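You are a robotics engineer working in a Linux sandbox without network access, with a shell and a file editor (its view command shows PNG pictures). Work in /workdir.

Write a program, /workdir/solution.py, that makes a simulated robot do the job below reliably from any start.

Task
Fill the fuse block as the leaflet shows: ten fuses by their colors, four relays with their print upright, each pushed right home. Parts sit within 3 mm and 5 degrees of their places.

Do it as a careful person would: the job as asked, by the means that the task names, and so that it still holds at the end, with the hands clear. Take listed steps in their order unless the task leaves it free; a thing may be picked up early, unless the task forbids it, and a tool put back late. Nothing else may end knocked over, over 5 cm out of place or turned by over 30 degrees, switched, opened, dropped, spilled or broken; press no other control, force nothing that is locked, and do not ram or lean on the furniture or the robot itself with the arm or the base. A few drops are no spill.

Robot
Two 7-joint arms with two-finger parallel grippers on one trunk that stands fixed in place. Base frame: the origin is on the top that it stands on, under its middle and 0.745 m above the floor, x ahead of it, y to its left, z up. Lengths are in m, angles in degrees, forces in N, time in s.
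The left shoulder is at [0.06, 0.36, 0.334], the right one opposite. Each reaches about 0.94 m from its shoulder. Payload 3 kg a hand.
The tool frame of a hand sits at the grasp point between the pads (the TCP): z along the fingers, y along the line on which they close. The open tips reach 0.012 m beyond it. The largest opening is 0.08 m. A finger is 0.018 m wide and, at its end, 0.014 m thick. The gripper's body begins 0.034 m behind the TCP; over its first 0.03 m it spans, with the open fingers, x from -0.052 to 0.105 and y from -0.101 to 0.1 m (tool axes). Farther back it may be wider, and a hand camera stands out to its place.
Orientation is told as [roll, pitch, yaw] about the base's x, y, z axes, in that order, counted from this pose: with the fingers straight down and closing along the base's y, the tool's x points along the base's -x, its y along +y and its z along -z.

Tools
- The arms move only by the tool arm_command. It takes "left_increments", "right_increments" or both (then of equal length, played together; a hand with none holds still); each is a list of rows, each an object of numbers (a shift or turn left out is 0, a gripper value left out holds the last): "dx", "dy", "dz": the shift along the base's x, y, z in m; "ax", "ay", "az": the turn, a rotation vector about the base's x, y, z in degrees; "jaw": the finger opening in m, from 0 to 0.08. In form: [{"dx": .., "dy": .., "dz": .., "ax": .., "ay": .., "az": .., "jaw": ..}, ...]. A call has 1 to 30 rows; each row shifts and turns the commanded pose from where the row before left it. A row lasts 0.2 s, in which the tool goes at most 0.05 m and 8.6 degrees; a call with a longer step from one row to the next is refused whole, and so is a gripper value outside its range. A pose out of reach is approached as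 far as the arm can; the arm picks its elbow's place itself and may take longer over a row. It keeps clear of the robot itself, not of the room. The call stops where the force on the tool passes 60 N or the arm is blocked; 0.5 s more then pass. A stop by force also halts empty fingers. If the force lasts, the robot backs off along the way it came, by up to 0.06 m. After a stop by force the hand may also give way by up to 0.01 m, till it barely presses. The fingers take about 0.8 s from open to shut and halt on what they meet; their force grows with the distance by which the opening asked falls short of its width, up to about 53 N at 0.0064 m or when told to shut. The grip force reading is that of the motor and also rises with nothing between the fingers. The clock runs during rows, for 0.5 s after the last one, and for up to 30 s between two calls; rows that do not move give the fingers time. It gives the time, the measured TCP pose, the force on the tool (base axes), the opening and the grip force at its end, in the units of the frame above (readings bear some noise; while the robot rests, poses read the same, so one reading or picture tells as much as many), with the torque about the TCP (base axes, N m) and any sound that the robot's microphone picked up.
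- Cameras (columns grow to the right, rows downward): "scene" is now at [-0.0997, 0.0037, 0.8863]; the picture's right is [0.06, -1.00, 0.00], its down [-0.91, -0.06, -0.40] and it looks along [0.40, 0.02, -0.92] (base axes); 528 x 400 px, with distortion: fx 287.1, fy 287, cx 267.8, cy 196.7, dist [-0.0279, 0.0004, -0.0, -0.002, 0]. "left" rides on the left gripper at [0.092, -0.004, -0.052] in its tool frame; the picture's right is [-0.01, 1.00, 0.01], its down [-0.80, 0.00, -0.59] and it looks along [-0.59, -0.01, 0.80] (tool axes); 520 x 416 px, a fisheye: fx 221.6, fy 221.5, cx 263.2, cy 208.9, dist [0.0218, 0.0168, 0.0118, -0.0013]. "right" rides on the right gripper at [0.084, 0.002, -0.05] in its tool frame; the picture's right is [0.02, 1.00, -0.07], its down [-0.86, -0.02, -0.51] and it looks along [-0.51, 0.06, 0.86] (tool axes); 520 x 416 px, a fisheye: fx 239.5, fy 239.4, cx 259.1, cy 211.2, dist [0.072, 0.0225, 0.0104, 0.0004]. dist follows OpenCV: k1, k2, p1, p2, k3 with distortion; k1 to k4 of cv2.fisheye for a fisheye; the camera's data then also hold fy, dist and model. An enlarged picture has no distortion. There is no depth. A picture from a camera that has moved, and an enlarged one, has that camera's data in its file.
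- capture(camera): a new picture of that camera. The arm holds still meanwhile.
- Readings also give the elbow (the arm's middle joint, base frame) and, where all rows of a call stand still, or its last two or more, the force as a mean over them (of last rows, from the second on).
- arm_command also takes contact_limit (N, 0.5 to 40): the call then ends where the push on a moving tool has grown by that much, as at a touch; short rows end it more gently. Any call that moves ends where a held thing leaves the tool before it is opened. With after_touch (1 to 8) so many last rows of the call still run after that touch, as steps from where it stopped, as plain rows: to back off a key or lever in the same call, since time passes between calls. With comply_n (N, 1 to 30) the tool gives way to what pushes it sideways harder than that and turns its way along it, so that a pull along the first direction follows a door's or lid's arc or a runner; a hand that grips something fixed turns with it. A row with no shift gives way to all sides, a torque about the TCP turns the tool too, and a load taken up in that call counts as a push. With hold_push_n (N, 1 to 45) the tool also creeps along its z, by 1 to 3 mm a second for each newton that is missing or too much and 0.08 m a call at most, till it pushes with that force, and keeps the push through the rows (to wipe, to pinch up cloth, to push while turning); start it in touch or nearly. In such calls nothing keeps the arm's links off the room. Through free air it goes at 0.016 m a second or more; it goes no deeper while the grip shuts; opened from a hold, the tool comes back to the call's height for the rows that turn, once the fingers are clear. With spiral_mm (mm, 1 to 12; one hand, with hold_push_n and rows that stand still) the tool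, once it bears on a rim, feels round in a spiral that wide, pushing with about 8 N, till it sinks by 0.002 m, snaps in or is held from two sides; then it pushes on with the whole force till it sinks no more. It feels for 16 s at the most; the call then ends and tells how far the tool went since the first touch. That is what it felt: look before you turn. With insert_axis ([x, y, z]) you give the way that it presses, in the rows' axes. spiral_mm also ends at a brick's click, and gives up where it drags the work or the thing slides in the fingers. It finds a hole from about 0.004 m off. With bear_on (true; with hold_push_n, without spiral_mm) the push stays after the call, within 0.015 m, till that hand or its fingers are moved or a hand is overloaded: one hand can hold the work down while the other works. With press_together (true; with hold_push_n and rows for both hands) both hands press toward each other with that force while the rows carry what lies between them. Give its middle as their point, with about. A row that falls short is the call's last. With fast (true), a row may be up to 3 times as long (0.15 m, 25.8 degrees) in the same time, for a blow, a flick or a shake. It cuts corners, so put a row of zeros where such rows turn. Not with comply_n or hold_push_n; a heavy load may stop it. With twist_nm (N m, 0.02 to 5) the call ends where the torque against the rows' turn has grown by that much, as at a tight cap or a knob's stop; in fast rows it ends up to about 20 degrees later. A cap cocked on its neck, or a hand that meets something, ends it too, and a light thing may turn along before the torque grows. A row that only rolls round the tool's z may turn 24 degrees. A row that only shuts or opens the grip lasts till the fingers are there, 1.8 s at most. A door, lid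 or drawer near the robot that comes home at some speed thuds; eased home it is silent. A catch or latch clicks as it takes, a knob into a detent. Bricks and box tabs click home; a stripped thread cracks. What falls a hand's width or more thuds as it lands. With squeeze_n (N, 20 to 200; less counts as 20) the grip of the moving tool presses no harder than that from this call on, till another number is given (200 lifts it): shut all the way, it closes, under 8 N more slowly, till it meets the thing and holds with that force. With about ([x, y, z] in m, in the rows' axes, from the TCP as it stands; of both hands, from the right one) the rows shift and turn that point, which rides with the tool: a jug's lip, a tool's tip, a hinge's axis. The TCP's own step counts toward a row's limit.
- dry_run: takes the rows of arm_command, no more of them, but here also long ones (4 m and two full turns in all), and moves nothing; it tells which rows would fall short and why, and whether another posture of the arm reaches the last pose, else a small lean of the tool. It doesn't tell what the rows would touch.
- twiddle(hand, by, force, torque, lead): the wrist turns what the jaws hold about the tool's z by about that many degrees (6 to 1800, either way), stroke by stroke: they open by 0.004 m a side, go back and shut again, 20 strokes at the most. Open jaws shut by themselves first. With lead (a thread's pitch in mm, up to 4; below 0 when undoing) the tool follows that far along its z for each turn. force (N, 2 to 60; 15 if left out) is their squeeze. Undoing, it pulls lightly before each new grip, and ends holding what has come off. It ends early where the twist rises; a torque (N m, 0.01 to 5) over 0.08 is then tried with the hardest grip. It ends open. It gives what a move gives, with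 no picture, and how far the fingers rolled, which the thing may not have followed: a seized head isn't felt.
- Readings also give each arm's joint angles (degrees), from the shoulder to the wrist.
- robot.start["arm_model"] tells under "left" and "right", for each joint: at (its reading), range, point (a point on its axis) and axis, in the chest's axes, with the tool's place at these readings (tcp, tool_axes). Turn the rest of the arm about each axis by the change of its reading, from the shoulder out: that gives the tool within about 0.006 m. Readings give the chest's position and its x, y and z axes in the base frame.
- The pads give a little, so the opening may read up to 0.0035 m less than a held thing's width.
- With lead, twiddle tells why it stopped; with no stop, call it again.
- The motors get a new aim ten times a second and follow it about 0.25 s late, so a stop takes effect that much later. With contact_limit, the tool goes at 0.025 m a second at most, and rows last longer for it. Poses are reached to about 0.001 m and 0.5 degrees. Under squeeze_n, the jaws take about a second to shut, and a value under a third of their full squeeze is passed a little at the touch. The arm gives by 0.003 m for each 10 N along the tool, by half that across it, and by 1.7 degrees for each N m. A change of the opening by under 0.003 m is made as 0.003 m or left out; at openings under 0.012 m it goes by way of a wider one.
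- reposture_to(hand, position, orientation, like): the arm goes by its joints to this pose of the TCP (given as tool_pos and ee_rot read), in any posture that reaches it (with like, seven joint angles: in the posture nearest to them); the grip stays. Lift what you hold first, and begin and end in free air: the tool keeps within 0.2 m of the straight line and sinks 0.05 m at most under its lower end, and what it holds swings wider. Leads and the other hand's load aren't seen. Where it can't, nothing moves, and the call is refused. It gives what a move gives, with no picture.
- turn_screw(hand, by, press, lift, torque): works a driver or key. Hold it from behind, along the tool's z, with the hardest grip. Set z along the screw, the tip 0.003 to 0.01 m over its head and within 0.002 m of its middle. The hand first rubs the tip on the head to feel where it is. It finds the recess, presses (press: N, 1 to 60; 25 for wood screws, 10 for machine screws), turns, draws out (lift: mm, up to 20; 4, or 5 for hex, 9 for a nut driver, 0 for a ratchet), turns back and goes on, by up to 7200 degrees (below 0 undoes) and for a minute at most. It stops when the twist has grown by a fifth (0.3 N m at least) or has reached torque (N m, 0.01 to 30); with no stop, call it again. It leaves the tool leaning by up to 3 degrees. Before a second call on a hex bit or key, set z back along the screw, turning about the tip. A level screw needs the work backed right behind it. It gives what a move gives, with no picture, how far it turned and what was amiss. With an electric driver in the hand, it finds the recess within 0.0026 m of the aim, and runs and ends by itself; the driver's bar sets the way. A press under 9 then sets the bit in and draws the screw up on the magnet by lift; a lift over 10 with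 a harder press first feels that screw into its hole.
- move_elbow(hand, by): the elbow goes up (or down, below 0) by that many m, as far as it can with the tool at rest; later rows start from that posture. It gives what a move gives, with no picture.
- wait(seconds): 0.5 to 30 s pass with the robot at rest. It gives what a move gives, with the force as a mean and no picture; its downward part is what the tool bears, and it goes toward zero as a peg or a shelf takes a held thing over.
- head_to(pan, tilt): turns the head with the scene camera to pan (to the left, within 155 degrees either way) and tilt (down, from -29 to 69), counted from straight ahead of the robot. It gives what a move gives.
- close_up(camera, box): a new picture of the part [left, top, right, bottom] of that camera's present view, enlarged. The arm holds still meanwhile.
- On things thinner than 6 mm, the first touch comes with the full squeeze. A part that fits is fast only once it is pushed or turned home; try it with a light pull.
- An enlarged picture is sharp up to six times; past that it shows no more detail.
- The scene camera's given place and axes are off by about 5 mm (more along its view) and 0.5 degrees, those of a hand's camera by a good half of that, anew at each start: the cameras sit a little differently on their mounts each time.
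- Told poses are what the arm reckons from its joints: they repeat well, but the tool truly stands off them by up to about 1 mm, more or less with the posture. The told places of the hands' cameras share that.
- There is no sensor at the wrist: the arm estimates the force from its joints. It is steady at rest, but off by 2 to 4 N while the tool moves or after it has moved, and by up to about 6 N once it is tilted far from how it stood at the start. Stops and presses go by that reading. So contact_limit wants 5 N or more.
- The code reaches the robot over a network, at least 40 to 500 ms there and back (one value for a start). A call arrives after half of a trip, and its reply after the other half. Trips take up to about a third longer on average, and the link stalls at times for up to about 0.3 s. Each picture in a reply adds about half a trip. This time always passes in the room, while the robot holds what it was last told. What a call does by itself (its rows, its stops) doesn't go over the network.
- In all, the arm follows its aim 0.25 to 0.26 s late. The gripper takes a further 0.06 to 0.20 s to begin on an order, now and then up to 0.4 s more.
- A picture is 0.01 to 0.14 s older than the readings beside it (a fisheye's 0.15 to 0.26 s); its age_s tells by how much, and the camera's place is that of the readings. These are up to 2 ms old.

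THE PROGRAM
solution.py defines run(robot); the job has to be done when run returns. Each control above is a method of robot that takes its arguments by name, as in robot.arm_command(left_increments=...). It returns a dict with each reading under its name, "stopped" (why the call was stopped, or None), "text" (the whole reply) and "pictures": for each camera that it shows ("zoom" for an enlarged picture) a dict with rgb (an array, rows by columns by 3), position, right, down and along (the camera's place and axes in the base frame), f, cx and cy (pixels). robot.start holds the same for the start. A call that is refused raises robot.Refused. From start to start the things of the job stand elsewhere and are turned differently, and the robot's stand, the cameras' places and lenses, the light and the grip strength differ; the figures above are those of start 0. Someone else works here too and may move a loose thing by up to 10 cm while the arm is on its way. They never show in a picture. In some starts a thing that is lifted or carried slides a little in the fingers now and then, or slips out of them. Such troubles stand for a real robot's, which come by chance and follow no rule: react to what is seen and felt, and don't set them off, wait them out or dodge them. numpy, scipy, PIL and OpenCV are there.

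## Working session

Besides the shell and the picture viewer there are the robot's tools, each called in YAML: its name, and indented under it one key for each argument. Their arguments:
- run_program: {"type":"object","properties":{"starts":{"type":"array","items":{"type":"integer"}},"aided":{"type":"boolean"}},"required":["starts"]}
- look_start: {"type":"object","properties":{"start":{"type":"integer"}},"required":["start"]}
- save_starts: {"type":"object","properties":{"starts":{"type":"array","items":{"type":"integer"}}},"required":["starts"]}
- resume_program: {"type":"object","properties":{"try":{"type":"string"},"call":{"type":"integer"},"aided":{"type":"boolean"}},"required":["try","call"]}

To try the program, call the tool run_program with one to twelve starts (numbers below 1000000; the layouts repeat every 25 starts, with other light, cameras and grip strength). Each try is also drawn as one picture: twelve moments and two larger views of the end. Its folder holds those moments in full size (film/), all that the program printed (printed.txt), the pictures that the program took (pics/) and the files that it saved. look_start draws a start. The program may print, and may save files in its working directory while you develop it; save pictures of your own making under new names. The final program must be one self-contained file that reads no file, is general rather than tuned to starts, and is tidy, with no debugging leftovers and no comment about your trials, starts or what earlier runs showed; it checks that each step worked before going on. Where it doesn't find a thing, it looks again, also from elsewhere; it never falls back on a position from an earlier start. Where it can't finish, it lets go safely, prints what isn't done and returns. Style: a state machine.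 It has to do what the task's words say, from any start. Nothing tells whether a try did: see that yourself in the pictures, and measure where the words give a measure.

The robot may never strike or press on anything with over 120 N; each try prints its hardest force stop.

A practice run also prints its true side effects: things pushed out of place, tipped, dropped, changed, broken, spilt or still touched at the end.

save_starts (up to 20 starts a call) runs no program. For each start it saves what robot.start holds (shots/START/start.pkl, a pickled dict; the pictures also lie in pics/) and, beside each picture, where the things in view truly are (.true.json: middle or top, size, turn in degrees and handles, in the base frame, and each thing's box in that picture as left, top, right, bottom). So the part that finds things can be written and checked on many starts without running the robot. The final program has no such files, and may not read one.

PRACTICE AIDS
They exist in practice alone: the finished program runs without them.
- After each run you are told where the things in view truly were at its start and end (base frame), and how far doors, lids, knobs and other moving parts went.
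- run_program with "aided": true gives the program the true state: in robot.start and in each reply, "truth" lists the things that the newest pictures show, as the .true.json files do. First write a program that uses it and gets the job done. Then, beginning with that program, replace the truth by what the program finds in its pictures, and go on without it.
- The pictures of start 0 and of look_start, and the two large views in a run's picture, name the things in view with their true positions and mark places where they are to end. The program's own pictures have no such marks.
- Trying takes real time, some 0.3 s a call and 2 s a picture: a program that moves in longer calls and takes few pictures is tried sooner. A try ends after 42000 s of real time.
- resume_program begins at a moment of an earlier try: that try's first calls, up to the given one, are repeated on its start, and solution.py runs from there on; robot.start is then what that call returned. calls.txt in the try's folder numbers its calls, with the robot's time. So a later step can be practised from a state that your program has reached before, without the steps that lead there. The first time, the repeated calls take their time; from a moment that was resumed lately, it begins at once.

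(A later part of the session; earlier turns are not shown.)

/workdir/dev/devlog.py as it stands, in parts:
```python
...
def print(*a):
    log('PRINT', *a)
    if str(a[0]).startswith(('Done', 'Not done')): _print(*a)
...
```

run_program:
  starts: [200,206,209,211,212,217]

```text
start 200: the program ran to its end; ended at 2062 s after 1153 calls; force stops 0; side effects: none; picture: runs/034_start200/film.png
truly, at the start (base frame, m): maxi fuse middle [0.173, 0.204, 0.0], turned 88.0 degrees; maxi fuse middle [0.22, 0.262, 0.0], turned 90.0 degrees; maxi fuse middle [0.142, 0.126, 0.0], turned -161.0 degrees; maxi fuse middle [0.299, 0.153, 0.018], turned 7.0 degrees; maxi fuse middle [0.209, 0.061, 0.004], turned 10.0 degrees; maxi fuse middle [0.283, 0.233, 0.0], turned -81.0 degrees; maxi fuse middle [0.319, 0.286, 0.0], turned 160.0 degrees; maxi fuse middle [0.236, 0.121, 0.018], turned -169.0 degrees; maxi fuse middle [0.347, 0.155, 0.0], turned 96.0 degrees; maxi fuse middle [0.351, 0.116, 0.0], turned 168.0 degrees; cube relay middle [0.274, -0.216, 0.009], turned 150.0 degrees; cube relay middle [0.27, -0.334, 0.021], turned 81.0 degrees; cube relay middle [0.464, -0.249, 0.009], turned -156.0 degrees; cube relay middle [0.385, -0.25, 0.009], turned 160.0 degrees; leaflet middle [0.535, 0.082, 0.132], turned -95.0 degrees; leaflet middle [0.534, 0.584, 0.132], turned -83.0 degrees
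truly, at the end (base frame, m): maxi fuse middle [0.274, -0.061, 0.041], turned 7.0 degrees; maxi fuse middle [0.285, -0.149, 0.04], turned -173.0 degrees; maxi fuse middle [0.266, 0.006, 0.04], turned -173.0 degrees; maxi fuse middle [0.271, -0.038, 0.041], turned 7.0 degrees; maxi fuse middle [0.279, -0.105, 0.041], turned 7.0 degrees; maxi fuse middle [0.282, -0.126, 0.04], turned -173.0 degrees; maxi fuse middle [0.263, 0.028, 0.04], turned -173.0 degrees; maxi fuse middle [0.277, -0.082, 0.041], turned -173.0 degrees; maxi fuse middle [0.269, -0.016, 0.041], turned -173.0 degrees; maxi fuse middle [0.287, -0.171, 0.04], turned -173.0 degrees; cube relay middle [0.337, -0.092, 0.043], turned 7.0 degrees; cube relay middle [0.323, 0.02, 0.043], turned 7.0 degrees; cube relay middle [0.344, -0.149, 0.043], turned 7.0 degrees; cube relay middle [0.33, -0.036, 0.043], turned 7.0 degrees; water outlet middle [0.343, 0.592, 0.02], turned -60.0 degrees; leaflet middle [0.534, 0.584, 0.132], turned -83.0 degrees
Done: all fuses and relays are right home.

start 206: the program ran to its end; ended at 2785 s after 1632 calls; force stops 0; side effects: none; picture: runs/034_start206/film.png
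truly, at the start (base frame, m): maxi fuse middle [0.088, 0.141, -0.004], turned 3.0 degrees; maxi fuse middle [0.165, 0.229, -0.004], turned 178.0 degrees; maxi fuse middle [0.298, 0.175, 0.013], turned -168.0 degrees; maxi fuse middle [0.128, 0.04, -0.004], turned 48.0 degrees; maxi fuse middle [0.067, 0.05, -0.004], turned -86.0 degrees; maxi fuse middle [0.234, 0.168, 0.013], turned 7.0 degrees; maxi fuse middle [0.26, 0.269, -0.004], turned -13.0 degrees; maxi fuse middle [0.292, 0.224, 0.013], turned 7.0 degrees; maxi fuse middle [0.301, 0.151, 0.013], turned -168.0 degrees; maxi fuse middle [0.322, 0.096, -0.004], turned 13.0 degrees; cube relay middle [0.235, -0.237, 0.005], turned -119.0 degrees; cube relay middle [0.158, -0.227, 0.005], turned -49.0 degrees; cube relay middle [0.404, -0.212, 0.016], turned 62.0 degrees; cube relay middle [0.268, -0.303, 0.005], turned 166.0 degrees; leaflet middle [0.562, -0.025, 0.134], turned -73.0 degrees; outlet nut middle [0.403, 0.365, -0.003], turned -76.0 degrees
truly, at the end (base frame, m): maxi fuse middle [0.266, 0.026, 0.035], turned 7.0 degrees; maxi fuse middle [0.283, -0.124, 0.035], turned -173.0 degrees; maxi fuse middle [0.274, -0.038, 0.035], turned -173.0 degrees; maxi fuse middle [0.271, -0.017, 0.035], turned 7.0 degrees; maxi fuse middle [0.279, -0.081, 0.035], turned -173.0 degrees; maxi fuse middle [0.281, -0.102, 0.035], turned 7.0 degrees; maxi fuse middle [0.264, 0.047, 0.035], turned -173.0 degrees; maxi fuse middle [0.276, -0.06, 0.035], turned 7.0 degrees; maxi fuse middle [0.269, 0.004, 0.035], turned -173.0 degrees; maxi fuse middle [0.286, -0.145, 0.035], turned -173.0 degrees; cube relay middle [0.334, -0.07, 0.038], turned 6.0 degrees; cube relay middle [0.322, 0.039, 0.038], turned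 7.0 degrees; cube relay middle [0.341, -0.124, 0.038], turned 7.0 degrees; cube relay middle [0.328, -0.015, 0.038], turned 7.0 degrees; water outlet middle [0.333, 0.625, 0.016], turned -67.0 degrees; leaflet middle [0.536, 0.606, 0.134], turned -83.0 degrees
Done: all fuses and relays are right home.

start 209: the program ran to its end; ended at 1804 s after 1125 calls; force stops 0; side effects: none; picture: runs/034_start209/film.png
truly, at the start (base frame, m): maxi fuse middle [0.258, 0.231, -0.002], turned -130.0 degrees; maxi fuse middle [0.271, 0.146, 0.016], turned -172.0 degrees; maxi fuse middle [0.337, 0.155, 0.016], turned -172.0 degrees; maxi fuse middle [0.333, 0.043, -0.002], turned 9.0 degrees; maxi fuse middle [0.282, 0.07, 0.016], turned -172.0 degrees; maxi fuse middle [0.506, 0.112, -0.002], turned 131.0 degrees; maxi fuse middle [0.274, 0.121, 0.016], turned -172.0 degrees; maxi fuse middle [0.427, 0.158, -0.002], turned -117.0 degrees; maxi fuse middle [0.413, 0.069, -0.002], turned 93.0 degrees; maxi fuse middle [0.453, -0.011, -0.002], turned 112.0 degrees; cube relay middle [0.185, -0.306, 0.007], turned 95.0 degrees; cube relay middle [0.468, -0.244, 0.007], turned 167.0 degrees; cube relay middle [0.429, -0.332, 0.007], turned 135.0 degrees; leaflet middle [0.611, -0.178, 0.122], turned -92.0 degrees; outlet nut middle [0.463, 0.276, -0.001], turned -45.0 degrees; rusty thermostat middle [0.388, 0.321, 0.026], turned -143.0 degrees
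truly, at the end (base frame, m): maxi fuse middle [0.285, -0.089, 0.039], turned 177.0 degrees; maxi fuse middle [0.281, -0.178, 0.039], turned 177.0 degrees; maxi fuse middle [0.288, -0.022, 0.038], turned 177.0 degrees; maxi fuse middle [0.283, -0.134, 0.038], turned 177.0 degrees; maxi fuse middle [0.286, -0.067, 0.038], turned 177.0 degrees; maxi fuse middle [0.281, -0.156, 0.039], turned 177.0 degrees; maxi fuse middle [0.289, 0.0, 0.038], turned 177.0 degrees; maxi fuse middle [0.283, -0.111, 0.039], turned 177.0 degrees; maxi fuse middle [0.28, -0.201, 0.04], turned 177.0 degrees; maxi fuse middle [0.287, -0.044, 0.039], turned 177.0 degrees; cube relay middle [0.342, -0.131, 0.041], turned -3.0 degrees; cube relay middle [0.347, -0.018, 0.041], turned -3.0 degrees; cube relay middle [0.339, -0.188, 0.041], turned -3.0 degrees; cube relay middle [0.345, -0.075, 0.041], turned -2.0 degrees; scrap dish middle [0.32, 0.74, 0.008], turned -127.0 degrees; water outlet middle [0.468, 0.488, 0.017], turned -133.0 degrees
Done: all fuses and relays are right home.

start 211: the program ran to its end; ended at 2030 s after 1348 calls; force stops 2, the hardest at 69 N; side effects: none; picture: runs/034_start211/film.png
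truly, at the start (base frame, m): maxi fuse middle [0.303, 0.098, 0.013], turned 168.0 degrees; maxi fuse middle [0.425, -0.12, -0.004], turned -132.0 degrees; maxi fuse middle [0.253, 0.005, -0.004], turned 45.0 degrees; maxi fuse middle [0.536, 0.023, -0.004], turned -39.0 degrees; maxi fuse middle [0.461, -0.016, -0.004], turned 89.0 degrees; maxi fuse middle [0.397, 0.044, -0.004], turned -172.0 degrees; maxi fuse middle [0.411, -0.042, -0.004], turned -134.0 degrees; cube relay middle [0.173, -0.303, 0.005], turned -112.0 degrees; cube relay middle [0.414, -0.362, 0.005], turned 63.0 degrees; cube relay middle [0.388, -0.44, 0.005], turned 161.0 degrees; leaflet middle [0.567, -0.283, 0.128], turned -98.0 degrees; relay holder middle [0.265, -0.368, 0.0], turned -97.0 degrees; outlet nut middle [0.449, 0.234, -0.003], turned -143.0 degrees; outlet nut middle [0.487, 0.299, -0.003], turned -111.0 degrees; leaflet middle [0.664, 0.435, 0.128], turned -96.0 degrees; rusty thermostat middle [0.393, 0.281, 0.023], turned -126.0 degrees
truly, at the end (base frame, m): maxi fuse middle [0.26, -0.221, 0.035], turned -6.0 degrees; maxi fuse middle [0.269, -0.136, 0.035], turned -6.0 degrees; maxi fuse middle [0.275, -0.072, 0.036], turned -6.0 degrees; maxi fuse middle [0.271, -0.115, 0.035], turned 174.0 degrees; maxi fuse middle [0.264, -0.179, 0.036], turned 174.0 degrees; maxi fuse middle [0.262, -0.2, 0.035], turned 174.0 degrees; maxi fuse middle [0.277, -0.051, 0.035], turned 174.0 degrees; maxi fuse middle [0.267, -0.158, 0.035], turned 174.0 degrees; maxi fuse middle [0.258, -0.243, 0.035], turned 174.0 degrees; maxi fuse middle [0.273, -0.094, 0.036], turned 174.0 degrees; cube relay middle [0.321, -0.18, 0.038], turned -6.0 degrees; cube relay middle [0.332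, -0.071, 0.038], turned -6.0 degrees; cube relay middle [0.315, -0.234, 0.038], turned -6.0 degrees; cube relay middle [0.326, -0.126, 0.038], turned -6.0 degrees; scrap dish middle [0.357, 0.64, 0.006], turned -51.0 degrees; carrier gasket middle [0.51, 0.684, -0.005], turned -50.0 degrees
Done: all fuses and relays are right home.

start 212: the program ran to its end; ended at 1593 s after 907 calls; force stops 0; side effects: none; picture: runs/034_start212/film.png
truly, at the start (base frame, m): maxi fuse middle [0.216, 0.235, -0.001], turned 136.0 degrees; maxi fuse middle [0.371, 0.072, 0.017], turned -12.0 degrees; maxi fuse middle [0.223, 0.038, -0.001], turned -164.0 degrees; maxi fuse middle [0.322, 0.043, -0.001], turned -26.0 degrees; maxi fuse middle [0.444, 0.214, -0.001], turned -6.0 degrees; maxi fuse middle [0.447, 0.093, -0.001], turned -110.0 degrees; maxi fuse middle [0.325, 0.156, 0.017], turned -12.0 degrees; maxi fuse middle [0.376, 0.095, 0.017], turned 164.0 degrees; maxi fuse middle [0.382, 0.119, 0.017], turned 168.0 degrees; cube relay middle [0.218, -0.243, 0.008], turned -94.0 degrees; cube relay middle [0.25, -0.374, 0.008], turned 60.0 degrees; cube relay middle [0.334, -0.241, 0.008], turned -38.0 degrees; cube relay middle [0.314, -0.386, 0.008], turned -8.0 degrees; leaflet middle [0.626, -0.119, 0.138], turned -100.0 degrees; leaflet middle [0.667, 0.519, 0.138], turned -91.0 degrees; outlet nut middle [0.504, 0.286, 0.001], turned -53.0 degrees
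truly, at the end (base frame, m): maxi fuse middle [0.319, -0.17, 0.039], turned 179.0 degrees; maxi fuse middle [0.323, -0.021, 0.039], turned -1.0 degrees; maxi fuse middle [0.321, -0.085, 0.039], turned 179.0 degrees; maxi fuse middle [0.322, -0.063, 0.038], turned 179.0 degrees; maxi fuse middle [0.32, -0.127, 0.038], turned 179.0 degrees; maxi fuse middle [0.323, 0.0, 0.039], turned -1.0 degrees; maxi fuse middle [0.32, -0.148, 0.038], turned 179.0 degrees; maxi fuse middle [0.321, -0.106, 0.038], turned -1.0 degrees; maxi fuse middle [0.319, -0.191, 0.039], turned 179.0 degrees; maxi fuse middle [0.322, -0.042, 0.038], turned 179.0 degrees; cube relay middle [0.376, -0.123, 0.041], turned -2.0 degrees; cube relay middle [0.378, -0.015, 0.041], turned -1.0 degrees; cube relay middle [0.376, -0.177, 0.041], turned -1.0 degrees; cube relay middle [0.377, -0.069, 0.041], turned -1.0 degrees; scrap dish middle [0.361, 0.77, 0.009], turned -107.0 degrees; water outlet middle [0.481, 0.493, 0.019], turned -78.0 degrees
Done: all fuses and relays are right home.

start 217: the program ran to its end; ended at 1719 s after 1114 calls; force stops 0; side effects: none; picture: runs/034_start217/film.png
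truly, at the start (base frame, m): maxi fuse middle [0.203, 0.163, 0.004], turned 62.0 degrees; maxi fuse middle [0.161, 0.001, 0.004], turned -14.0 degrees; maxi fuse middle [0.296, 0.091, 0.021], turned -175.0 degrees; maxi fuse middle [0.253, 0.034, 0.005], turned -101.0 degrees; maxi fuse middle [0.201, 0.077, 0.004], turned -149.0 degrees; maxi fuse middle [0.509, 0.153, 0.004], turned 113.0 degrees; maxi fuse middle [0.357, 0.12, 0.021], turned 10.0 degrees; maxi fuse middle [0.359, 0.096, 0.021], turned -175.0 degrees; maxi fuse middle [0.225, 0.016, 0.004], turned 7.0 degrees; maxi fuse middle [0.497, 0.035, 0.004], turned -167.0 degrees; cube relay middle [0.27, -0.276, 0.013], turned -17.0 degrees; cube relay middle [0.243, -0.392, 0.013], turned 35.0 degrees; cube relay middle [0.361, -0.29, 0.013], turned 144.0 degrees; cube relay middle [0.347, -0.414, 0.024], turned -135.0 degrees; leaflet middle [0.526, -0.237, 0.132], turned -88.0 degrees; outlet nut middle [0.457, 0.324, 0.005], turned -68.0 degrees
truly, at the end (base frame, m): maxi fuse middle [0.305, -0.109, 0.043], turned 179.0 degrees; maxi fuse middle [0.304, -0.194, 0.043], turned 179.0 degrees; maxi fuse middle [0.306, -0.046, 0.044], turned 179.0 degrees; maxi fuse middle [0.304, -0.152, 0.044], turned 179.0 degrees; maxi fuse middle [0.305, -0.088, 0.043], turned 179.0 degrees; maxi fuse middle [0.304, -0.173, 0.043], turned 179.0 degrees; maxi fuse middle [0.306, -0.025, 0.043], turned -1.0 degrees; maxi fuse middle [0.305, -0.131, 0.043], turned 179.0 degrees; maxi fuse middle [0.306, -0.067, 0.043], turned -1.0 degrees; maxi fuse middle [0.303, -0.215, 0.043], turned 179.0 degrees; cube relay middle [0.36, -0.148, 0.045], turned -1.0 degrees; cube relay middle [0.359, -0.201, 0.045],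 turned -2.0 degrees; cube relay middle [0.362, -0.04, 0.045], turned -1.0 degrees; cube relay middle [0.361, -0.094, 0.045], turned -1.0 degrees; scrap dish middle [0.345, 0.721, 0.016], turned -133.0 degrees; water outlet middle [0.453, 0.486, 0.023], turned -94.0 degrees
Done: all fuses and relays are right home.
```

```bash
cd /workdir; ls runs/034_start200 | grep -v "^[ps][0-9]"; python dev/chk.py 034; grep -c leant runs/034*/log.txt
```

```text
calls.txt
film
film.png
log.txt
pics
printed.txt
solution.py
start.pkl
034_start200 FBrS D D pL pI! phI! pL phI! phIL pI! pL phI D phRS pL phI phI pI pL phI phI pL phI pI phI phI ?
  entered 6.4 6.6 6.9 6.4 6.8 6.9 6.8 7.4 8.5 8.1 7.6 7.2 7.3 7.8 | seat min score 0.61 heights -0.4..1.1 refused 0
    #635 HAND_OVER dq 29 heard: thud | stopped (right hand): the held thing left the tool
    #635 HAND_OVER the right arm stopped on its way: stopped (right hand): the held thing left the tool; the co
034_start206 FBrSS pL pL phI! pL phI! pL phI! pI! pR pL phI pRS D pI pL phI pL phI DSS DSS DS D phI pL phI pI pI pI phI ?
  entered 6.2 6.9 5.9 5.7 14.0 14.1 12.9 14.3 12.8 9.0 13.9 13.4 9.5 13.6 | seat min score 0.57 heights -0.8..0.8 refused 19
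    #596 PICK #596 dry left short: row 2, 8, 9 (row 2: the arm can't take that pose from this posture; short by 0.007 m and 0.0 degrees; anot
    #598 PICK #598 dry left short: row 2, 8, 9 (row 2: the arm can't take that pose from this posture; short by 0.007 m and 0.0 degrees; anot
    #600 PICK #600 dry left short: row 2, 8, 9 (row 2: the arm can't take that pose from this posture; short by 0.007 m and 0.0 degrees; anot
    #600 PICK the left arm would fall short
    #683 PICK heard: thud | stopped in row 8 (left hand): the held thing left the tool
    #685 PICK the fuse has left the fingers
    #967 SURVEY left hand oor: row 1 (row 1: the arm would meet the robot's body; short by 0.008 m and 3.0 degrees)
    #968 SURVEY left hand oor: row 1 (row 1: the arm would meet the robot's body; short by 0.008 m and 4.0 degrees)
    #990 SURVEY left hand oor: row 1 (row 1: the arm would meet the robot's body; short by 0.009 m and 4.0 degrees)
    #991 SURVEY left hand oor: row 1 (row 1: the arm would meet the robot's body; short by 0.009 m and 4.0 degrees)
    #1042 SURVEY left hand oor: row 1 (row 1: the arm would meet the robot's body; short by 0.009 m and 4.0 degrees)
    #1043 SURVEY left hand oor: row 1 (row 1: the arm would meet the robot's body; short by 0.008 m and 4.0 degrees)
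034_start209 FBrSS pL D DSS phI! phI! pL phI! phI! pI pL phI pI pI phI pI pL phI phI pL phI phI ?
  entered 8.0 8.7 8.2 6.5 13.5 14.6 10.2 13.6 13.8 11.4 10.7 13.7 9.9 10.7 | seat min score 0.42 heights -1.4..0.2 refused 0
    #680 INSERTED False [ 1.8  1.6 -2.2]
034_start211 FBrSS D DSS D pL phI! phI! phI! pL phI! pI pI pI pL phI phI phI phI pI pL phI phRS phI ?
  entered 5.5 4.2 6.1 2.9 13.0 9.7 9.1 8.2 9.7 13.2 11.7 13.4 9.3 8.6 | seat min score 0.41 heights -0.3..1.3 refused 2
    #696 INSERT heard: snap | stopped in row 2 (left hand): the force on the tool passed its limit at 69 N
    #852 INSERT heard: snap | stopped in row 3 (left hand): the force on the tool passed its limit at 60 N
    #1256 HAND_OVER dq 5 heard: thud | stopped (left hand): the held thing left the tool
    #1256 HAND_OVER the left arm stopped on its way: stopped (left hand): the held thing left the tool; the comm
034_start212 FBrS D D pL phI! phI! pL phI! pL phI! pI pL phI D phI phI phI phI phI pI pI pI ?
  entered 10.9 11.2 11.4 10.5 8.3 10.5 10.8 8.8 12.9 12.0 8.6 13.4 10.1 12.0 | seat min score 0.57 heights -0.8..0.5 refused 0
034_start217 FBrS D pS phIL pI! phIL phI! phI! pL phI! pL pI phI pL phI pL phI phI pI phI pI phI pL phI ?
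  entered 6.3 5.4 5.7 5.5 12.0 8.0 8.6 11.8 11.6 12.7 12.6 7.8 13.2 8.2 | seat min score 0.59 heights -0.9..0.8 refused 1
runs/034_start200/log.txt:0
runs/034_start206/log.txt:0
runs/034_start209/log.txt:0
runs/034_start211/log.txt:0
runs/034_start212/log.txt:0
runs/034_start217/log.txt:0
```

View /workdir/runs/034_start211/film.png

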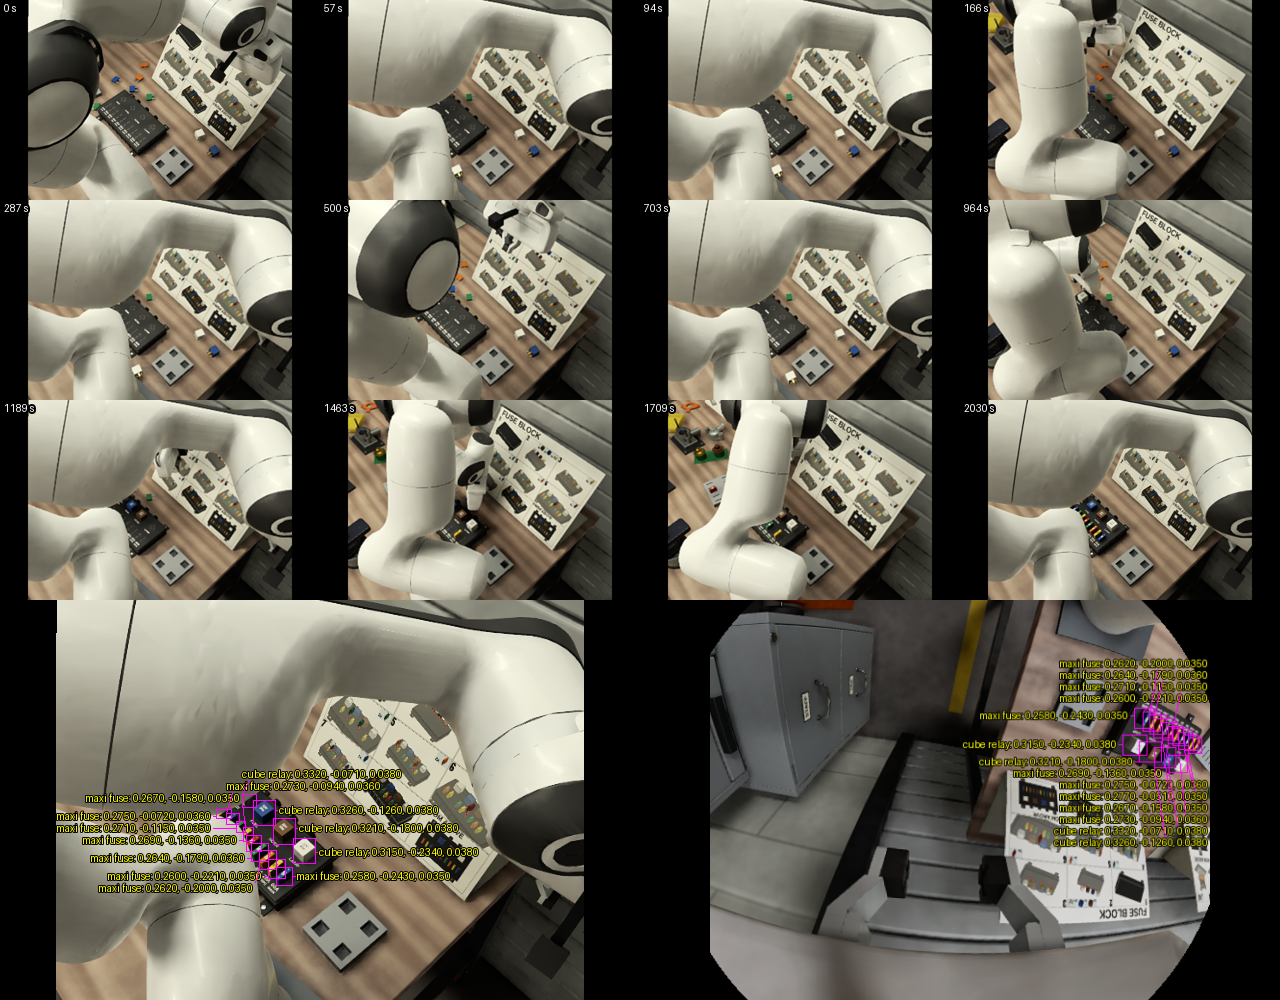

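```bash
cd /workdir && cat > dev/endchk.py <<'EOF'
"""usage: endchk.py "y1 .. y10 | y1 .. y4"  (truth order) -> colour order left to right"""
import sys
F='Y Y Y G G O O R B B'.split(); R='brown white white blue'.split()
for a in sys.argv[1:]:
    f,r=[[float(x) for x in p.split()] for p in a.split('|')]
    fo=''.join(c for _,c in sorted(zip(f,F),reverse=True)); ro=[c for _,c in sorted(zip(r,R),reverse=True)]
    print(fo,ro,'OK' if fo=='OYBGYRGOYB' and ro==['white','blue','brown','white'] else 'WRONG')
EOF
python dev/endchk.py "-61 -149 6 -38 -105 -126 28 -82 -16 -171|-92 20 -149 -36" "26 -124 -38 -17 -81 -102 47 -60 4 -145|-70 39 -124 -15" "-89 -178 -22 -134 -67 -156 0 -111 -201 -44|-131 -18 -188 -75" "-221 -136 -72 -115 -179 -200 -51 -158 -243 -94|-180 -71 -234 -126" "-170 -21 -85 -63 -127 0 -148 -106 -191 -42|-123 -15 -177 -69" "-109 -194 -46 -152 -88 -173 -25 -131 -67 -215|-148 -201 -40 -94"
grep -A14 "#689 " runs/034_start211/log.txt | cut -c1-230; echo; grep -A16 "#843 " runs/034_start211/log.txt | cut -c1-230; echo; grep -B14 -A14 "INSERTED False" runs/034_start209/log.txt | cut -c1-230
```

```text
OYBGYRGOYB ['white', 'blue', 'brown', 'white'] OK
OYBGYRGOYB ['white', 'blue', 'brown', 'white'] OK
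OYBGYRGOYB ['white', 'blue', 'brown', 'white'] OK
OYBGYRGOYB ['white', 'blue', 'brown', 'white'] OK
OYBGYRGOYB ['white', 'blue', 'brown', 'white'] OK
OYBGYRGOYB ['white', 'blue', 'brown', 'white'] OK
   #689 1041.3 arm_c l [0.3295, -0.1255, 0.0627] [-0.5, 1.4, -6.1] 0.0262 [-3.5, 4.2, 22.8] [67, 28, -5, 124, 8, 27, 48]  
   #690 1042.5 arm_c l [0.3294, -0.1254, 0.0624] [-0.7, 1.3, -6.1] 0.0262 [-4.2, 2.6, 26.1] [67, 28, -5, 125, 9, 27, 47]  
   #691 1043.6 arm_c l [0.3292, -0.1255, 0.0616] [-0.9, 1.2, -6.2] 0.0262 [-2.9, 2.2, 28.1] [67, 28, -5, 125, 9, 27, 47]  
   #692 1044.8 arm_c l [0.3292, -0.1257, 0.0613] [-0.9, 1.2, -6.1] 0.0262 [-3.8, 3.4, 32.5] [67, 28, -5, 125, 9, 27, 47]  
   #693 1045.9 arm_c l [0.3293, -0.1258, 0.061] [-0.9, 1.2, -6.2] 0.0262 [-4.3, 4.7, 36.1] [67, 28, -5, 125, 9, 27, 47]  
   #694 1047.2 arm_c l [0.3292, -0.1257, 0.0607] [-1.0, 1.1, -6.2] 0.0262 [-3.3, 4.2, 38.0] [67, 28, -5, 125, 9, 26, 47]  
   #695 1048.4 arm_c l [0.3292, -0.1256, 0.0601] [-1.2, 1.0, -6.2] 0.0262 [-3.9, 1.5, 41.1] [66, 28, -5, 125, 9, 26, 47]  
   #696 1049.3 arm_c l [0.3281, -0.1258, 0.0558] [-1.1, 0.9, -6.2] 0.0264 [-0.2, 0.3, 3.0] [67, 28, -5, 125, 9, 25, 47]  heard: snap | stopped in row 2 (left hand): the force on the tool passed its limit at 69 N 
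   #697 1050.1 arm_c l [0.3281, -0.1258, 0.0558] [-1.1, 0.9, -6.2] 0.0264 [-0.1, 0.3, 2.3] [67, 28, -5, 125, 9, 25, 47]  
INSERTED True [-0.6  0.8  2.6]
   #698 1051.2 arm_c l [0.328, -0.1258, 0.0558] [-1.1, 0.9, -6.2] 0.0332 [-0.3, 0.7, 2.1] [67, 28, -5, 125, 9, 25, 47]  
   #699 1052.8 arm_c l [0.3285, -0.1253, 0.1262] [-1.1, 0.9, -6.2] 0.0332 [0.2, 0.8, -0.3] [67, 19, -6, 126, 6, 33, 49]  
== PRESS relay 2 from the left
   #700 1053.7 repos l [0.3269, -0.1264, 0.124] [0.0, 0.0, -5.7] 0.0332 [0.8, 0.1, 1.1] [69, 19, -7, 126, 4, 33, 52] dq 0 
   #701 dry every row is in reach

   #843 1273.2 arm_c l [0.3154, -0.2351, 0.0639] [1.2, -0.3, -6.6] 0.0262 [-3.3, 4.5, 16.3] [76, 39, -9, 103, 8, 38, 55]  
   #844 1274.4 arm_c l [0.3152, -0.2349, 0.0626] [0.9, -0.4, -6.6] 0.0262 [-2.5, 0.9, 17.3] [76, 39, -9, 103, 8, 38, 54]  
   #845 1275.5 arm_c l [0.3152, -0.2349, 0.0625] [0.9, -0.3, -6.6] 0.0262 [-3.0, 2.5, 21.8] [76, 39, -9, 103, 8, 38, 54]  
   #846 1276.7 arm_c l [0.3152, -0.2349, 0.0623] [1.0, -0.3, -6.6] 0.0262 [-3.9, 4.2, 25.8] [76, 39, -9, 103, 8, 38, 54]  
   #847 1277.8 arm_c l [0.3154, -0.2347, 0.062] [0.8, -0.4, -6.6] 0.0262 [-3.2, 3.6, 28.9] [76, 39, -9, 103, 8, 37, 54]  
   #848 1279.0 arm_c l [0.3154, -0.2348, 0.0618] [0.8, -0.4, -6.6] 0.0262 [-3.7, 4.4, 31.2] [76, 39, -9, 103, 8, 37, 54]  
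   #849 1280.1 arm_c l [0.3152, -0.235, 0.0613] [0.6, -0.6, -6.5] 0.0262 [-2.4, 3.6, 34.1] [76, 39, -9, 103, 8, 37, 55]  
   #850 1281.2 arm_c l [0.3154, -0.235, 0.0611] [0.6, -0.6, -6.5] 0.0262 [-4.0, 3.1, 36.3] [76, 39, -9, 103, 9, 37, 54]  
   #851 1282.4 arm_c l [0.3155, -0.2351, 0.0606] [0.4, -0.7, -6.5] 0.0262 [-3.6, 2.9, 39.8] [76, 39, -9, 103, 9, 37, 54]  
   #852 1283.4 arm_c l [0.315, -0.2342, 0.0561] [0.4, -0.5, -6.5] 0.0262 [-0.3, -0.6, 1.5] [75, 40, -9, 103, 9, 36, 54]  heard: snap | stopped in row 3 (left hand): the force on the tool passed its limit at 60 N 
   #853 1284.1 arm_c l [0.315, -0.2342, 0.0561] [0.4, -0.5, -6.5] 0.0262 [-0.8, 0.6, 2.1] [75, 40, -9, 103, 9, 36, 54]  
INSERTED True [0.5 0.4 1.2]
   #854 1285.3 arm_c l [0.315, -0.2342, 0.056] [0.4, -0.5, -6.5] 0.0332 [-0.7, -0.3, 2.0] [75, 40, -9, 103, 9, 36, 54]  
   #855 1286.8 arm_c l [0.3151, -0.2338, 0.1247] [0.4, -0.5, -6.6] 0.0332 [-2.4, 0.5, -0.5] [76, 32, -10, 105, 7, 43, 55]  
== PRESS relay 4 from the left
   #856 1287.8 repos l [0.3154, -0.2337, 0.1245] [0.0, -0.2, -6.0] 0.0332 [-1.5, -0.5, -0.3] [76, 32, -10, 105, 7, 42, 55] dq 0 
   #857 dry every row is in reach

   #667 1104.7 arm_c l [0.3369, -0.1872, 0.0659] [-1.6, -3.0, -3.0] 0.0276 [-2.0, 3.9, 12.8] [73, 34, -10, 114, 7, 29, 55]  
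   #668 1106.0 arm_c l [0.3369, -0.1873, 0.0658] [-1.4, -3.0, -3.0] 0.0276 [-2.2, 7.2, 17.6] [73, 34, -10, 114, 7, 29, 55]  
   #669 1107.2 arm_c l [0.3369, -0.1872, 0.0655] [-1.7, -3.0, -3.0] 0.0276 [-2.1, 5.5, 20.3] [73, 34, -10, 114, 7, 28, 55]  
   #670 1108.4 arm_c l [0.337, -0.1873, 0.0648] [-1.7, -3.0, -3.0] 0.0276 [-2.2, 5.9, 21.5] [73, 34, -10, 114, 7, 28, 55]  
   #671 1109.6 arm_c l [0.3371, -0.1871, 0.0641] [-2.0, -3.0, -3.0] 0.0276 [-2.1, 3.9, 24.6] [73, 34, -9, 114, 8, 28, 55]  
   #672 1110.8 arm_c l [0.3371, -0.1871, 0.064] [-2.0, -2.9, -3.0] 0.0276 [-2.4, 5.0, 27.8] [73, 34, -9, 114, 8, 28, 55]  
   #673 1112.1 arm_c l [0.3372, -0.1871, 0.0638] [-2.0, -2.8, -3.0] 0.0276 [-3.2, 6.7, 31.9] [73, 34, -9, 114, 8, 28, 55]  
   #674 1113.3 arm_c l [0.3372, -0.1871, 0.0637] [-2.1, -2.8, -2.9] 0.0276 [-2.0, 7.0, 36.0] [73, 34, -9, 114, 8, 28, 55]  
   #675 1114.5 arm_c l [0.3372, -0.1869, 0.0637] [-2.3, -2.8, -2.9] 0.0276 [-1.1, 5.0, 38.8] [73, 34, -9, 115, 8, 28, 55]  
   #676 1115.8 arm_c l [0.3373, -0.1869, 0.0636] [-2.3, -2.7, -2.9] 0.0276 [-1.7, 6.6, 43.1] [73, 34, -9, 115, 8, 28, 55]  
   #677 1117.0 arm_c l [0.3374, -0.1868, 0.0633] [-2.6, -2.7, -2.9] 0.0276 [-0.5, 4.0, 43.8] [72, 34, -9, 115, 8, 27, 54]  
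   #678 1118.2 arm_c l [0.3375, -0.1869, 0.063] [-2.5, -2.6, -2.9] 0.0276 [-3.0, 7.1, 48.3] [72, 34, -9, 115, 8, 28, 54]  
   #679 1119.5 arm_c l [0.3375, -0.1868, 0.0629] [-2.6, -2.6, -2.9] 0.0276 [-1.9, 7.3, 52.1] [72, 34, -9, 115, 8, 27, 54]  
   #680 1121.3 arm_c l [0.3376, -0.1868, 0.0628] [-2.5, -2.4, -2.9] 0.0276 [0.0, 2.1, 2.0] [72, 34, -9, 115, 8, 28, 54]  
INSERTED False [ 1.8  1.6 -2.2]
   #681 1122.6 arm_c l [0.3375, -0.1868, 0.0629] [-2.5, -2.4, -2.9] 0.0346 [-0.4, 2.0, 1.3] [72, 34, -9, 115, 8, 28, 54]  
   #682 1124.2 arm_c l [0.3375, -0.1867, 0.1263] [-2.5, -2.4, -2.9] 0.0346 [-0.7, 1.3, 0.8] [73, 26, -10, 116, 6, 34, 56]  
== PRESS relay 4 from the left
   #683 1125.3 repos l [0.3384, -0.1884, 0.1242] [-0.1, -0.1, -3.0] 0.0346 [-0.7, 2.5, -0.3] [72, 28, -9, 113, 7, 39, 55] dq 0 
   #684 dry every row is in reach
   #685 1126.7 arm_c l [0.3385, -0.1883, 0.1241] [-0.2, -0.1, -2.4] 0.0 [-0.9, 2.5, 0.4] [72, 28, -9, 113, 7, 39, 55]  
   #686 1127.5 arm_c l [0.3386, -0.1883, 0.1174] [-0.1, -0.1, -2.5] 0.0 [-0.9, 1.7, 1.8] [72, 28, -9, 113, 7, 38, 55]  
   #687 1130.6 arm_c l [0.3398, -0.1889, 0.0744] [-0.3, -0.3, -2.4] 0.0 [0.4, 2.6, 5.5] [71, 33, -8, 112, 8, 34, 55]  
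   #688 1131.8 arm_c l [0.3404, -0.1894, 0.0742] [-0.3, -0.4, -2.6] 0.0 [1.0, 2.7, 7.7] [71, 33, -8, 112, 8, 34, 55]  
   #689 1133.0 arm_c l [0.3407, -0.1894, 0.074] [-0.2, -0.3, -2.8] 0.0 [0.9, 3.8, 11.5] [71, 34, -8, 112, 8, 34, 54]  
   #690 1134.2 arm_c l [0.3409, -0.1896, 0.0739] [-0.1, -0.2, -2.8] 0.0 [0.0, 5.1, 16.0] [71, 34, -8, 111, 8, 34, 54]  
   #691 1135.5 arm_c l [0.3407, -0.1893, 0.0721] [-0.2, -0.2, -2.8] 0.0 [1.0, 4.7, 16.7] [71, 34, -8, 112, 8, 34, 54]  heard: snap
   #692 1136.5 arm_c l [0.3408, -0.1893, 0.0721] [-0.1, -0.2, -2.7] 0.0 [-1.0, 3.4, 3.5] [71, 34, -8, 111, 8, 34, 54]  
   #693 1137.9 arm_c l [0.3408, -0.1892, 0.124] [-0.1, -0.2, -2.7] 0.0 [0.3, 2.0, -0.7] [71, 28, -9, 112, 6, 39, 55]  
```

```bash
cd /workdir && grep -E "^(==|PLAN|STUDY|CONFIRM|TROUBLE)" runs/034_start206/log.txt | awk '/^== CHOOSE/{n++} n>=17 && n<=24' | cut -c1-150; grep REFUSED runs/034_start206/log.txt | cut -c1-300 | head -8
```

```text
== CHOOSE fuse 9 from the left
PLAN fuse 4 from the left  move left 4.5 [ 0.132  0.036 -0.006] [0. 0. 0.]
== PICK fuse 4 from the left
CONFIRM 0.71 0.69 [-0.3  0.   0. ]
== LAY fuse 4 from the left
STUDY fuse [ 0.1502  0.0914 -0.0054] [1.   0.01 0.  ] score 0.70 hue 131 sat 0.50 False 3
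== CHOOSE fuse 4 from the left
PLAN fuse 4 from the left  fit left 4.4 [ 0.15   0.091 -0.005] [0. 0. 0.]
== PICK fuse 4 from the left
CONFIRM 0.69 0.64 [ 0.5 -0.1  0. ]
== HAND_OVER fuse 4 from the left
== INSERT fuse 4 from the left
== CHOOSE fuse 4 from the left
PLAN fuse 7 from the left  wipe right 6.9 [ 0.062  0.049 -0.004] [0.046 0.019 0.   ]
== DRAG fuse 7 from the left
CONFIRM 0.05 -0.00 [-0.8 -4.3  0. ]
STUDY fuse [ 0.0608  0.0492 -0.0051] [-1.   -0.06  0.  ] score 0.50 hue 130 sat 0.33 False 3
== SURVEY fuse 7 from the left
STUDY fuse [ 0.0618  0.0492 -0.0042] [-1.   -0.06  0.  ] score 0.51 hue 130 sat 0.33 False 3
STUDY fuse [ 0.0615  0.0493 -0.0047] [-1.   -0.06  0.  ] score 0.51 hue 131 sat 0.33 False 3
== SURVEY fuse 7 from the left
STUDY fuse [ 0.0614  0.0499 -0.0044] [-1.   -0.07  0.  ] score 0.48 hue 129 sat 0.33 False 3
STUDY fuse [ 0.2735 -0.0238  0.028 ] [-0.11  0.99 -0.02] score 0.46 hue 46 sat 0.35 False 3
STUDY fuse [ 0.2718 -0.0237  0.0467] [-0.1  1.   0. ] score 0.42 hue 86 sat 0.35 False 3
STUDY relay [ 0.3277 -0.0149  0.0426] [0. 0. 1.] score 0.70 hue -142 sat 0.53 True 3
STUDY relay [ 0.3341 -0.0706  0.0661] [-0. -0.  1.] score 0.34 hue 23 sat 0.18 True 3
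STUDY relay [ 0.34   -0.1252  0.0542] [0. 0. 1.] score 0.37 hue -169 sat 0.01 True 3
STUDY fuse [ 0.2827 -0.1271  0.0399] [ 0.04 -0.44  0.9 ] score 0.47 hue 43 sat 0.33 False 3
== CHOOSE fuse 7 from the left
PLAN fuse 7 from the left  wipe right 7.0 [ 0.062  0.049 -0.004] [0.046 0.019 0.   ]
== DRAG fuse 7 from the left
CONFIRM 0.15 0.02 [3.6 2.7 0. ]
STUDY fuse [ 0.0618  0.0494 -0.0054] [-1.   -0.06  0.  ] score 0.50 hue 130 sat 0.33 False 3
== SURVEY fuse 7 from the left
STUDY fuse [ 0.062   0.0499 -0.0035] [-1.   -0.05  0.  ] score 0.52 hue 131 sat 0.33 False 3
STUDY fuse [ 0.2718 -0.0232  0.047 ] [-0.12  0.99  0.08] score 0.46 hue 86 sat 0.35 False 3
== SURVEY fuse 7 from the left
STUDY fuse [0.3003 0.1512 0.0194] [0. 0. 1.] score 0.70 hue -139 sat 0.51 False 3
STUDY fuse [ 0.0615  0.0494 -0.004 ] [-1.   -0.06  0.  ] score 0.51 hue 130 sat 0.32 False 3
STUDY fuse [ 0.0619  0.0491 -0.0043] [-1.   -0.06  0.  ] score 0.51 hue 130 sat 0.33 False 3
STUDY relay [ 0.3281 -0.0155  0.0422] [-0. -0.  1.] score 0.80 hue -141 sat 0.52 True 3
STUDY fuse [ 0.2717 -0.0233  0.0465] [-0.11  0.99  0.11] score 0.46 hue 87 sat 0.35 False 3
STUDY fuse [ 0.4947 -0.0802  0.0543] [-0.22  0.03  0.98] score 0.25 hue 49 sat 0.22 False 3
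STUDY relay [ 0.3406 -0.1245  0.0447] [ 0.15 -0.05 -0.99] score 0.37 hue -167 sat 0.01 False 3
STUDY fuse [ 0.284  -0.1358  0.0432] [-0.07  0.41  0.91] score 0.39 hue 43 sat 0.35 False 3
== CHOOSE fuse 7 from the left
PLAN fuse 7 from the left  wipe right 7.3 [ 0.062  0.049 -0.004] [0.046 0.019 0.   ]
== DRAG fuse 7 from the left
CONFIRM 0.79 0.14 [-2.2  2.1  0. ]
STUDY fuse [ 0.1074  0.0687 -0.0134] [ 0.92  0.01 -0.39] score 0.11 hue 48 sat 0.49 False 3
== SURVEY fuse 7 from the left
STUDY fuse [ 0.0693  0.0507 -0.0053] [-1.   -0.08  0.  ] score 0.74 hue 130 sat 0.53 False 3
== CHOOSE fuse 7 from the left
PLAN fuse 7 from the left  pinch right 5.9 [ 0.069  0.051 -0.005] [0.043 0.025 0.   ]
== DRAG fuse 7 from the left
CONFIRM 0.81 0.52 [-0.3  1.9  0. ]
STUDY fuse [ 0.1117  0.0763 -0.0057] [-0.99 -0.12  0.  ] score 0.68 hue 129 sat 0.53 False 3
== CHOOSE fuse 7 from the left
PLAN fuse 7 from the left  fit right 1.9 [ 0.112  0.076 -0.006] [0. 0. 0.]
== PICK fuse 7 from the left
CONFIRM 0.75 0.44 [ 0.2 -1.3  0. ]
== HAND_OVER fuse 7 from the left
== INSERT fuse 7 from the left
== CHOOSE fuse 7 from the left
PLAN fuse 1 from the left  move left 5.7 [ 0.259  0.264 -0.005] [0. 0. 0.]
== PICK fuse 1 from the left
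CONFIRM 0.73 0.53 [-0.5 -0.8  0. ]
== LAY fuse 1 from the left
STUDY fuse [ 0.1501  0.1107 -0.0046] [-0.5   0.86 -0.  ] score 0.71 hue 25 sat 0.67 False 3
   REFUSED reposture_to reposture_to was refused: it found no way there; nothing moved {'position': [0.122, 0.195, 0.956], 'orientation': [159.183, -82.024, 131.364], 'like': [55.673, -67.3, 2.184, 116.564, 22.685, 34.755, -18.035]}
   REFUSED reposture_to reposture_to was refused: it found no way there; nothing moved {'position': [0.183, -0.051, 0.126], 'orientation': [0.791, -11.32, -60.146], 'like': [81.239, 2.44, -9.664, 157.416, -15.876, 9.604, 26.995]}
   REFUSED reposture_to reposture_to was refused: it found no way there; nothing moved {'position': [0.398, 0.063, 0.182], 'orientation': [-3.636, 18.954, 150.386], 'like': [59.187, -5.229, -21.589, 155.753, -37.197, 13.406, -136.476]}
   REFUSED reposture_to reposture_to was refused: it found no way there; nothing moved {'position': [0.247, -0.014, 0.143], 'orientation': [-17.592, 16.495, 71.307], 'like': [94.743, 4.585, -45.795, 152.627, -93.899, -7.647, -140.838]}
   REFUSED reposture_to reposture_to was refused: it found no way there; nothing moved {'position': [0.398, 0.063, 0.182], 'orientation': [-3.636, 18.954, 150.386], 'like': [59.187, -5.229, -21.589, 155.753, -37.197, 13.406, -136.476]}
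   REFUSED reposture_to reposture_to was refused: it found no way there; nothing moved {'position': [0.02, 0.107, 0.144], 'orientation': [13.694, -9.196, -85.044], 'like': [94.282, 1.006, 28.755, 156.257, 143.586, -29.26, -107.899]}
   REFUSED reposture_to reposture_to was refused: it found no way there; nothing moved {'position': [0.02, 0.107, 0.144], 'orientation': [13.694, -9.196, -85.044], 'like': [94.282, 1.006, 28.755, 156.257, 143.586, -29.26, -107.899]}
   REFUSED reposture_to reposture_to was refused: it found no way there; nothing moved {'position': [0.02, 0.107, 0.144], 'orientation': [13.694, -9.196, -85.044], 'like': [94.282, 1.006, 28.755, 156.257, 143.586, -29.26, -107.899]}
```

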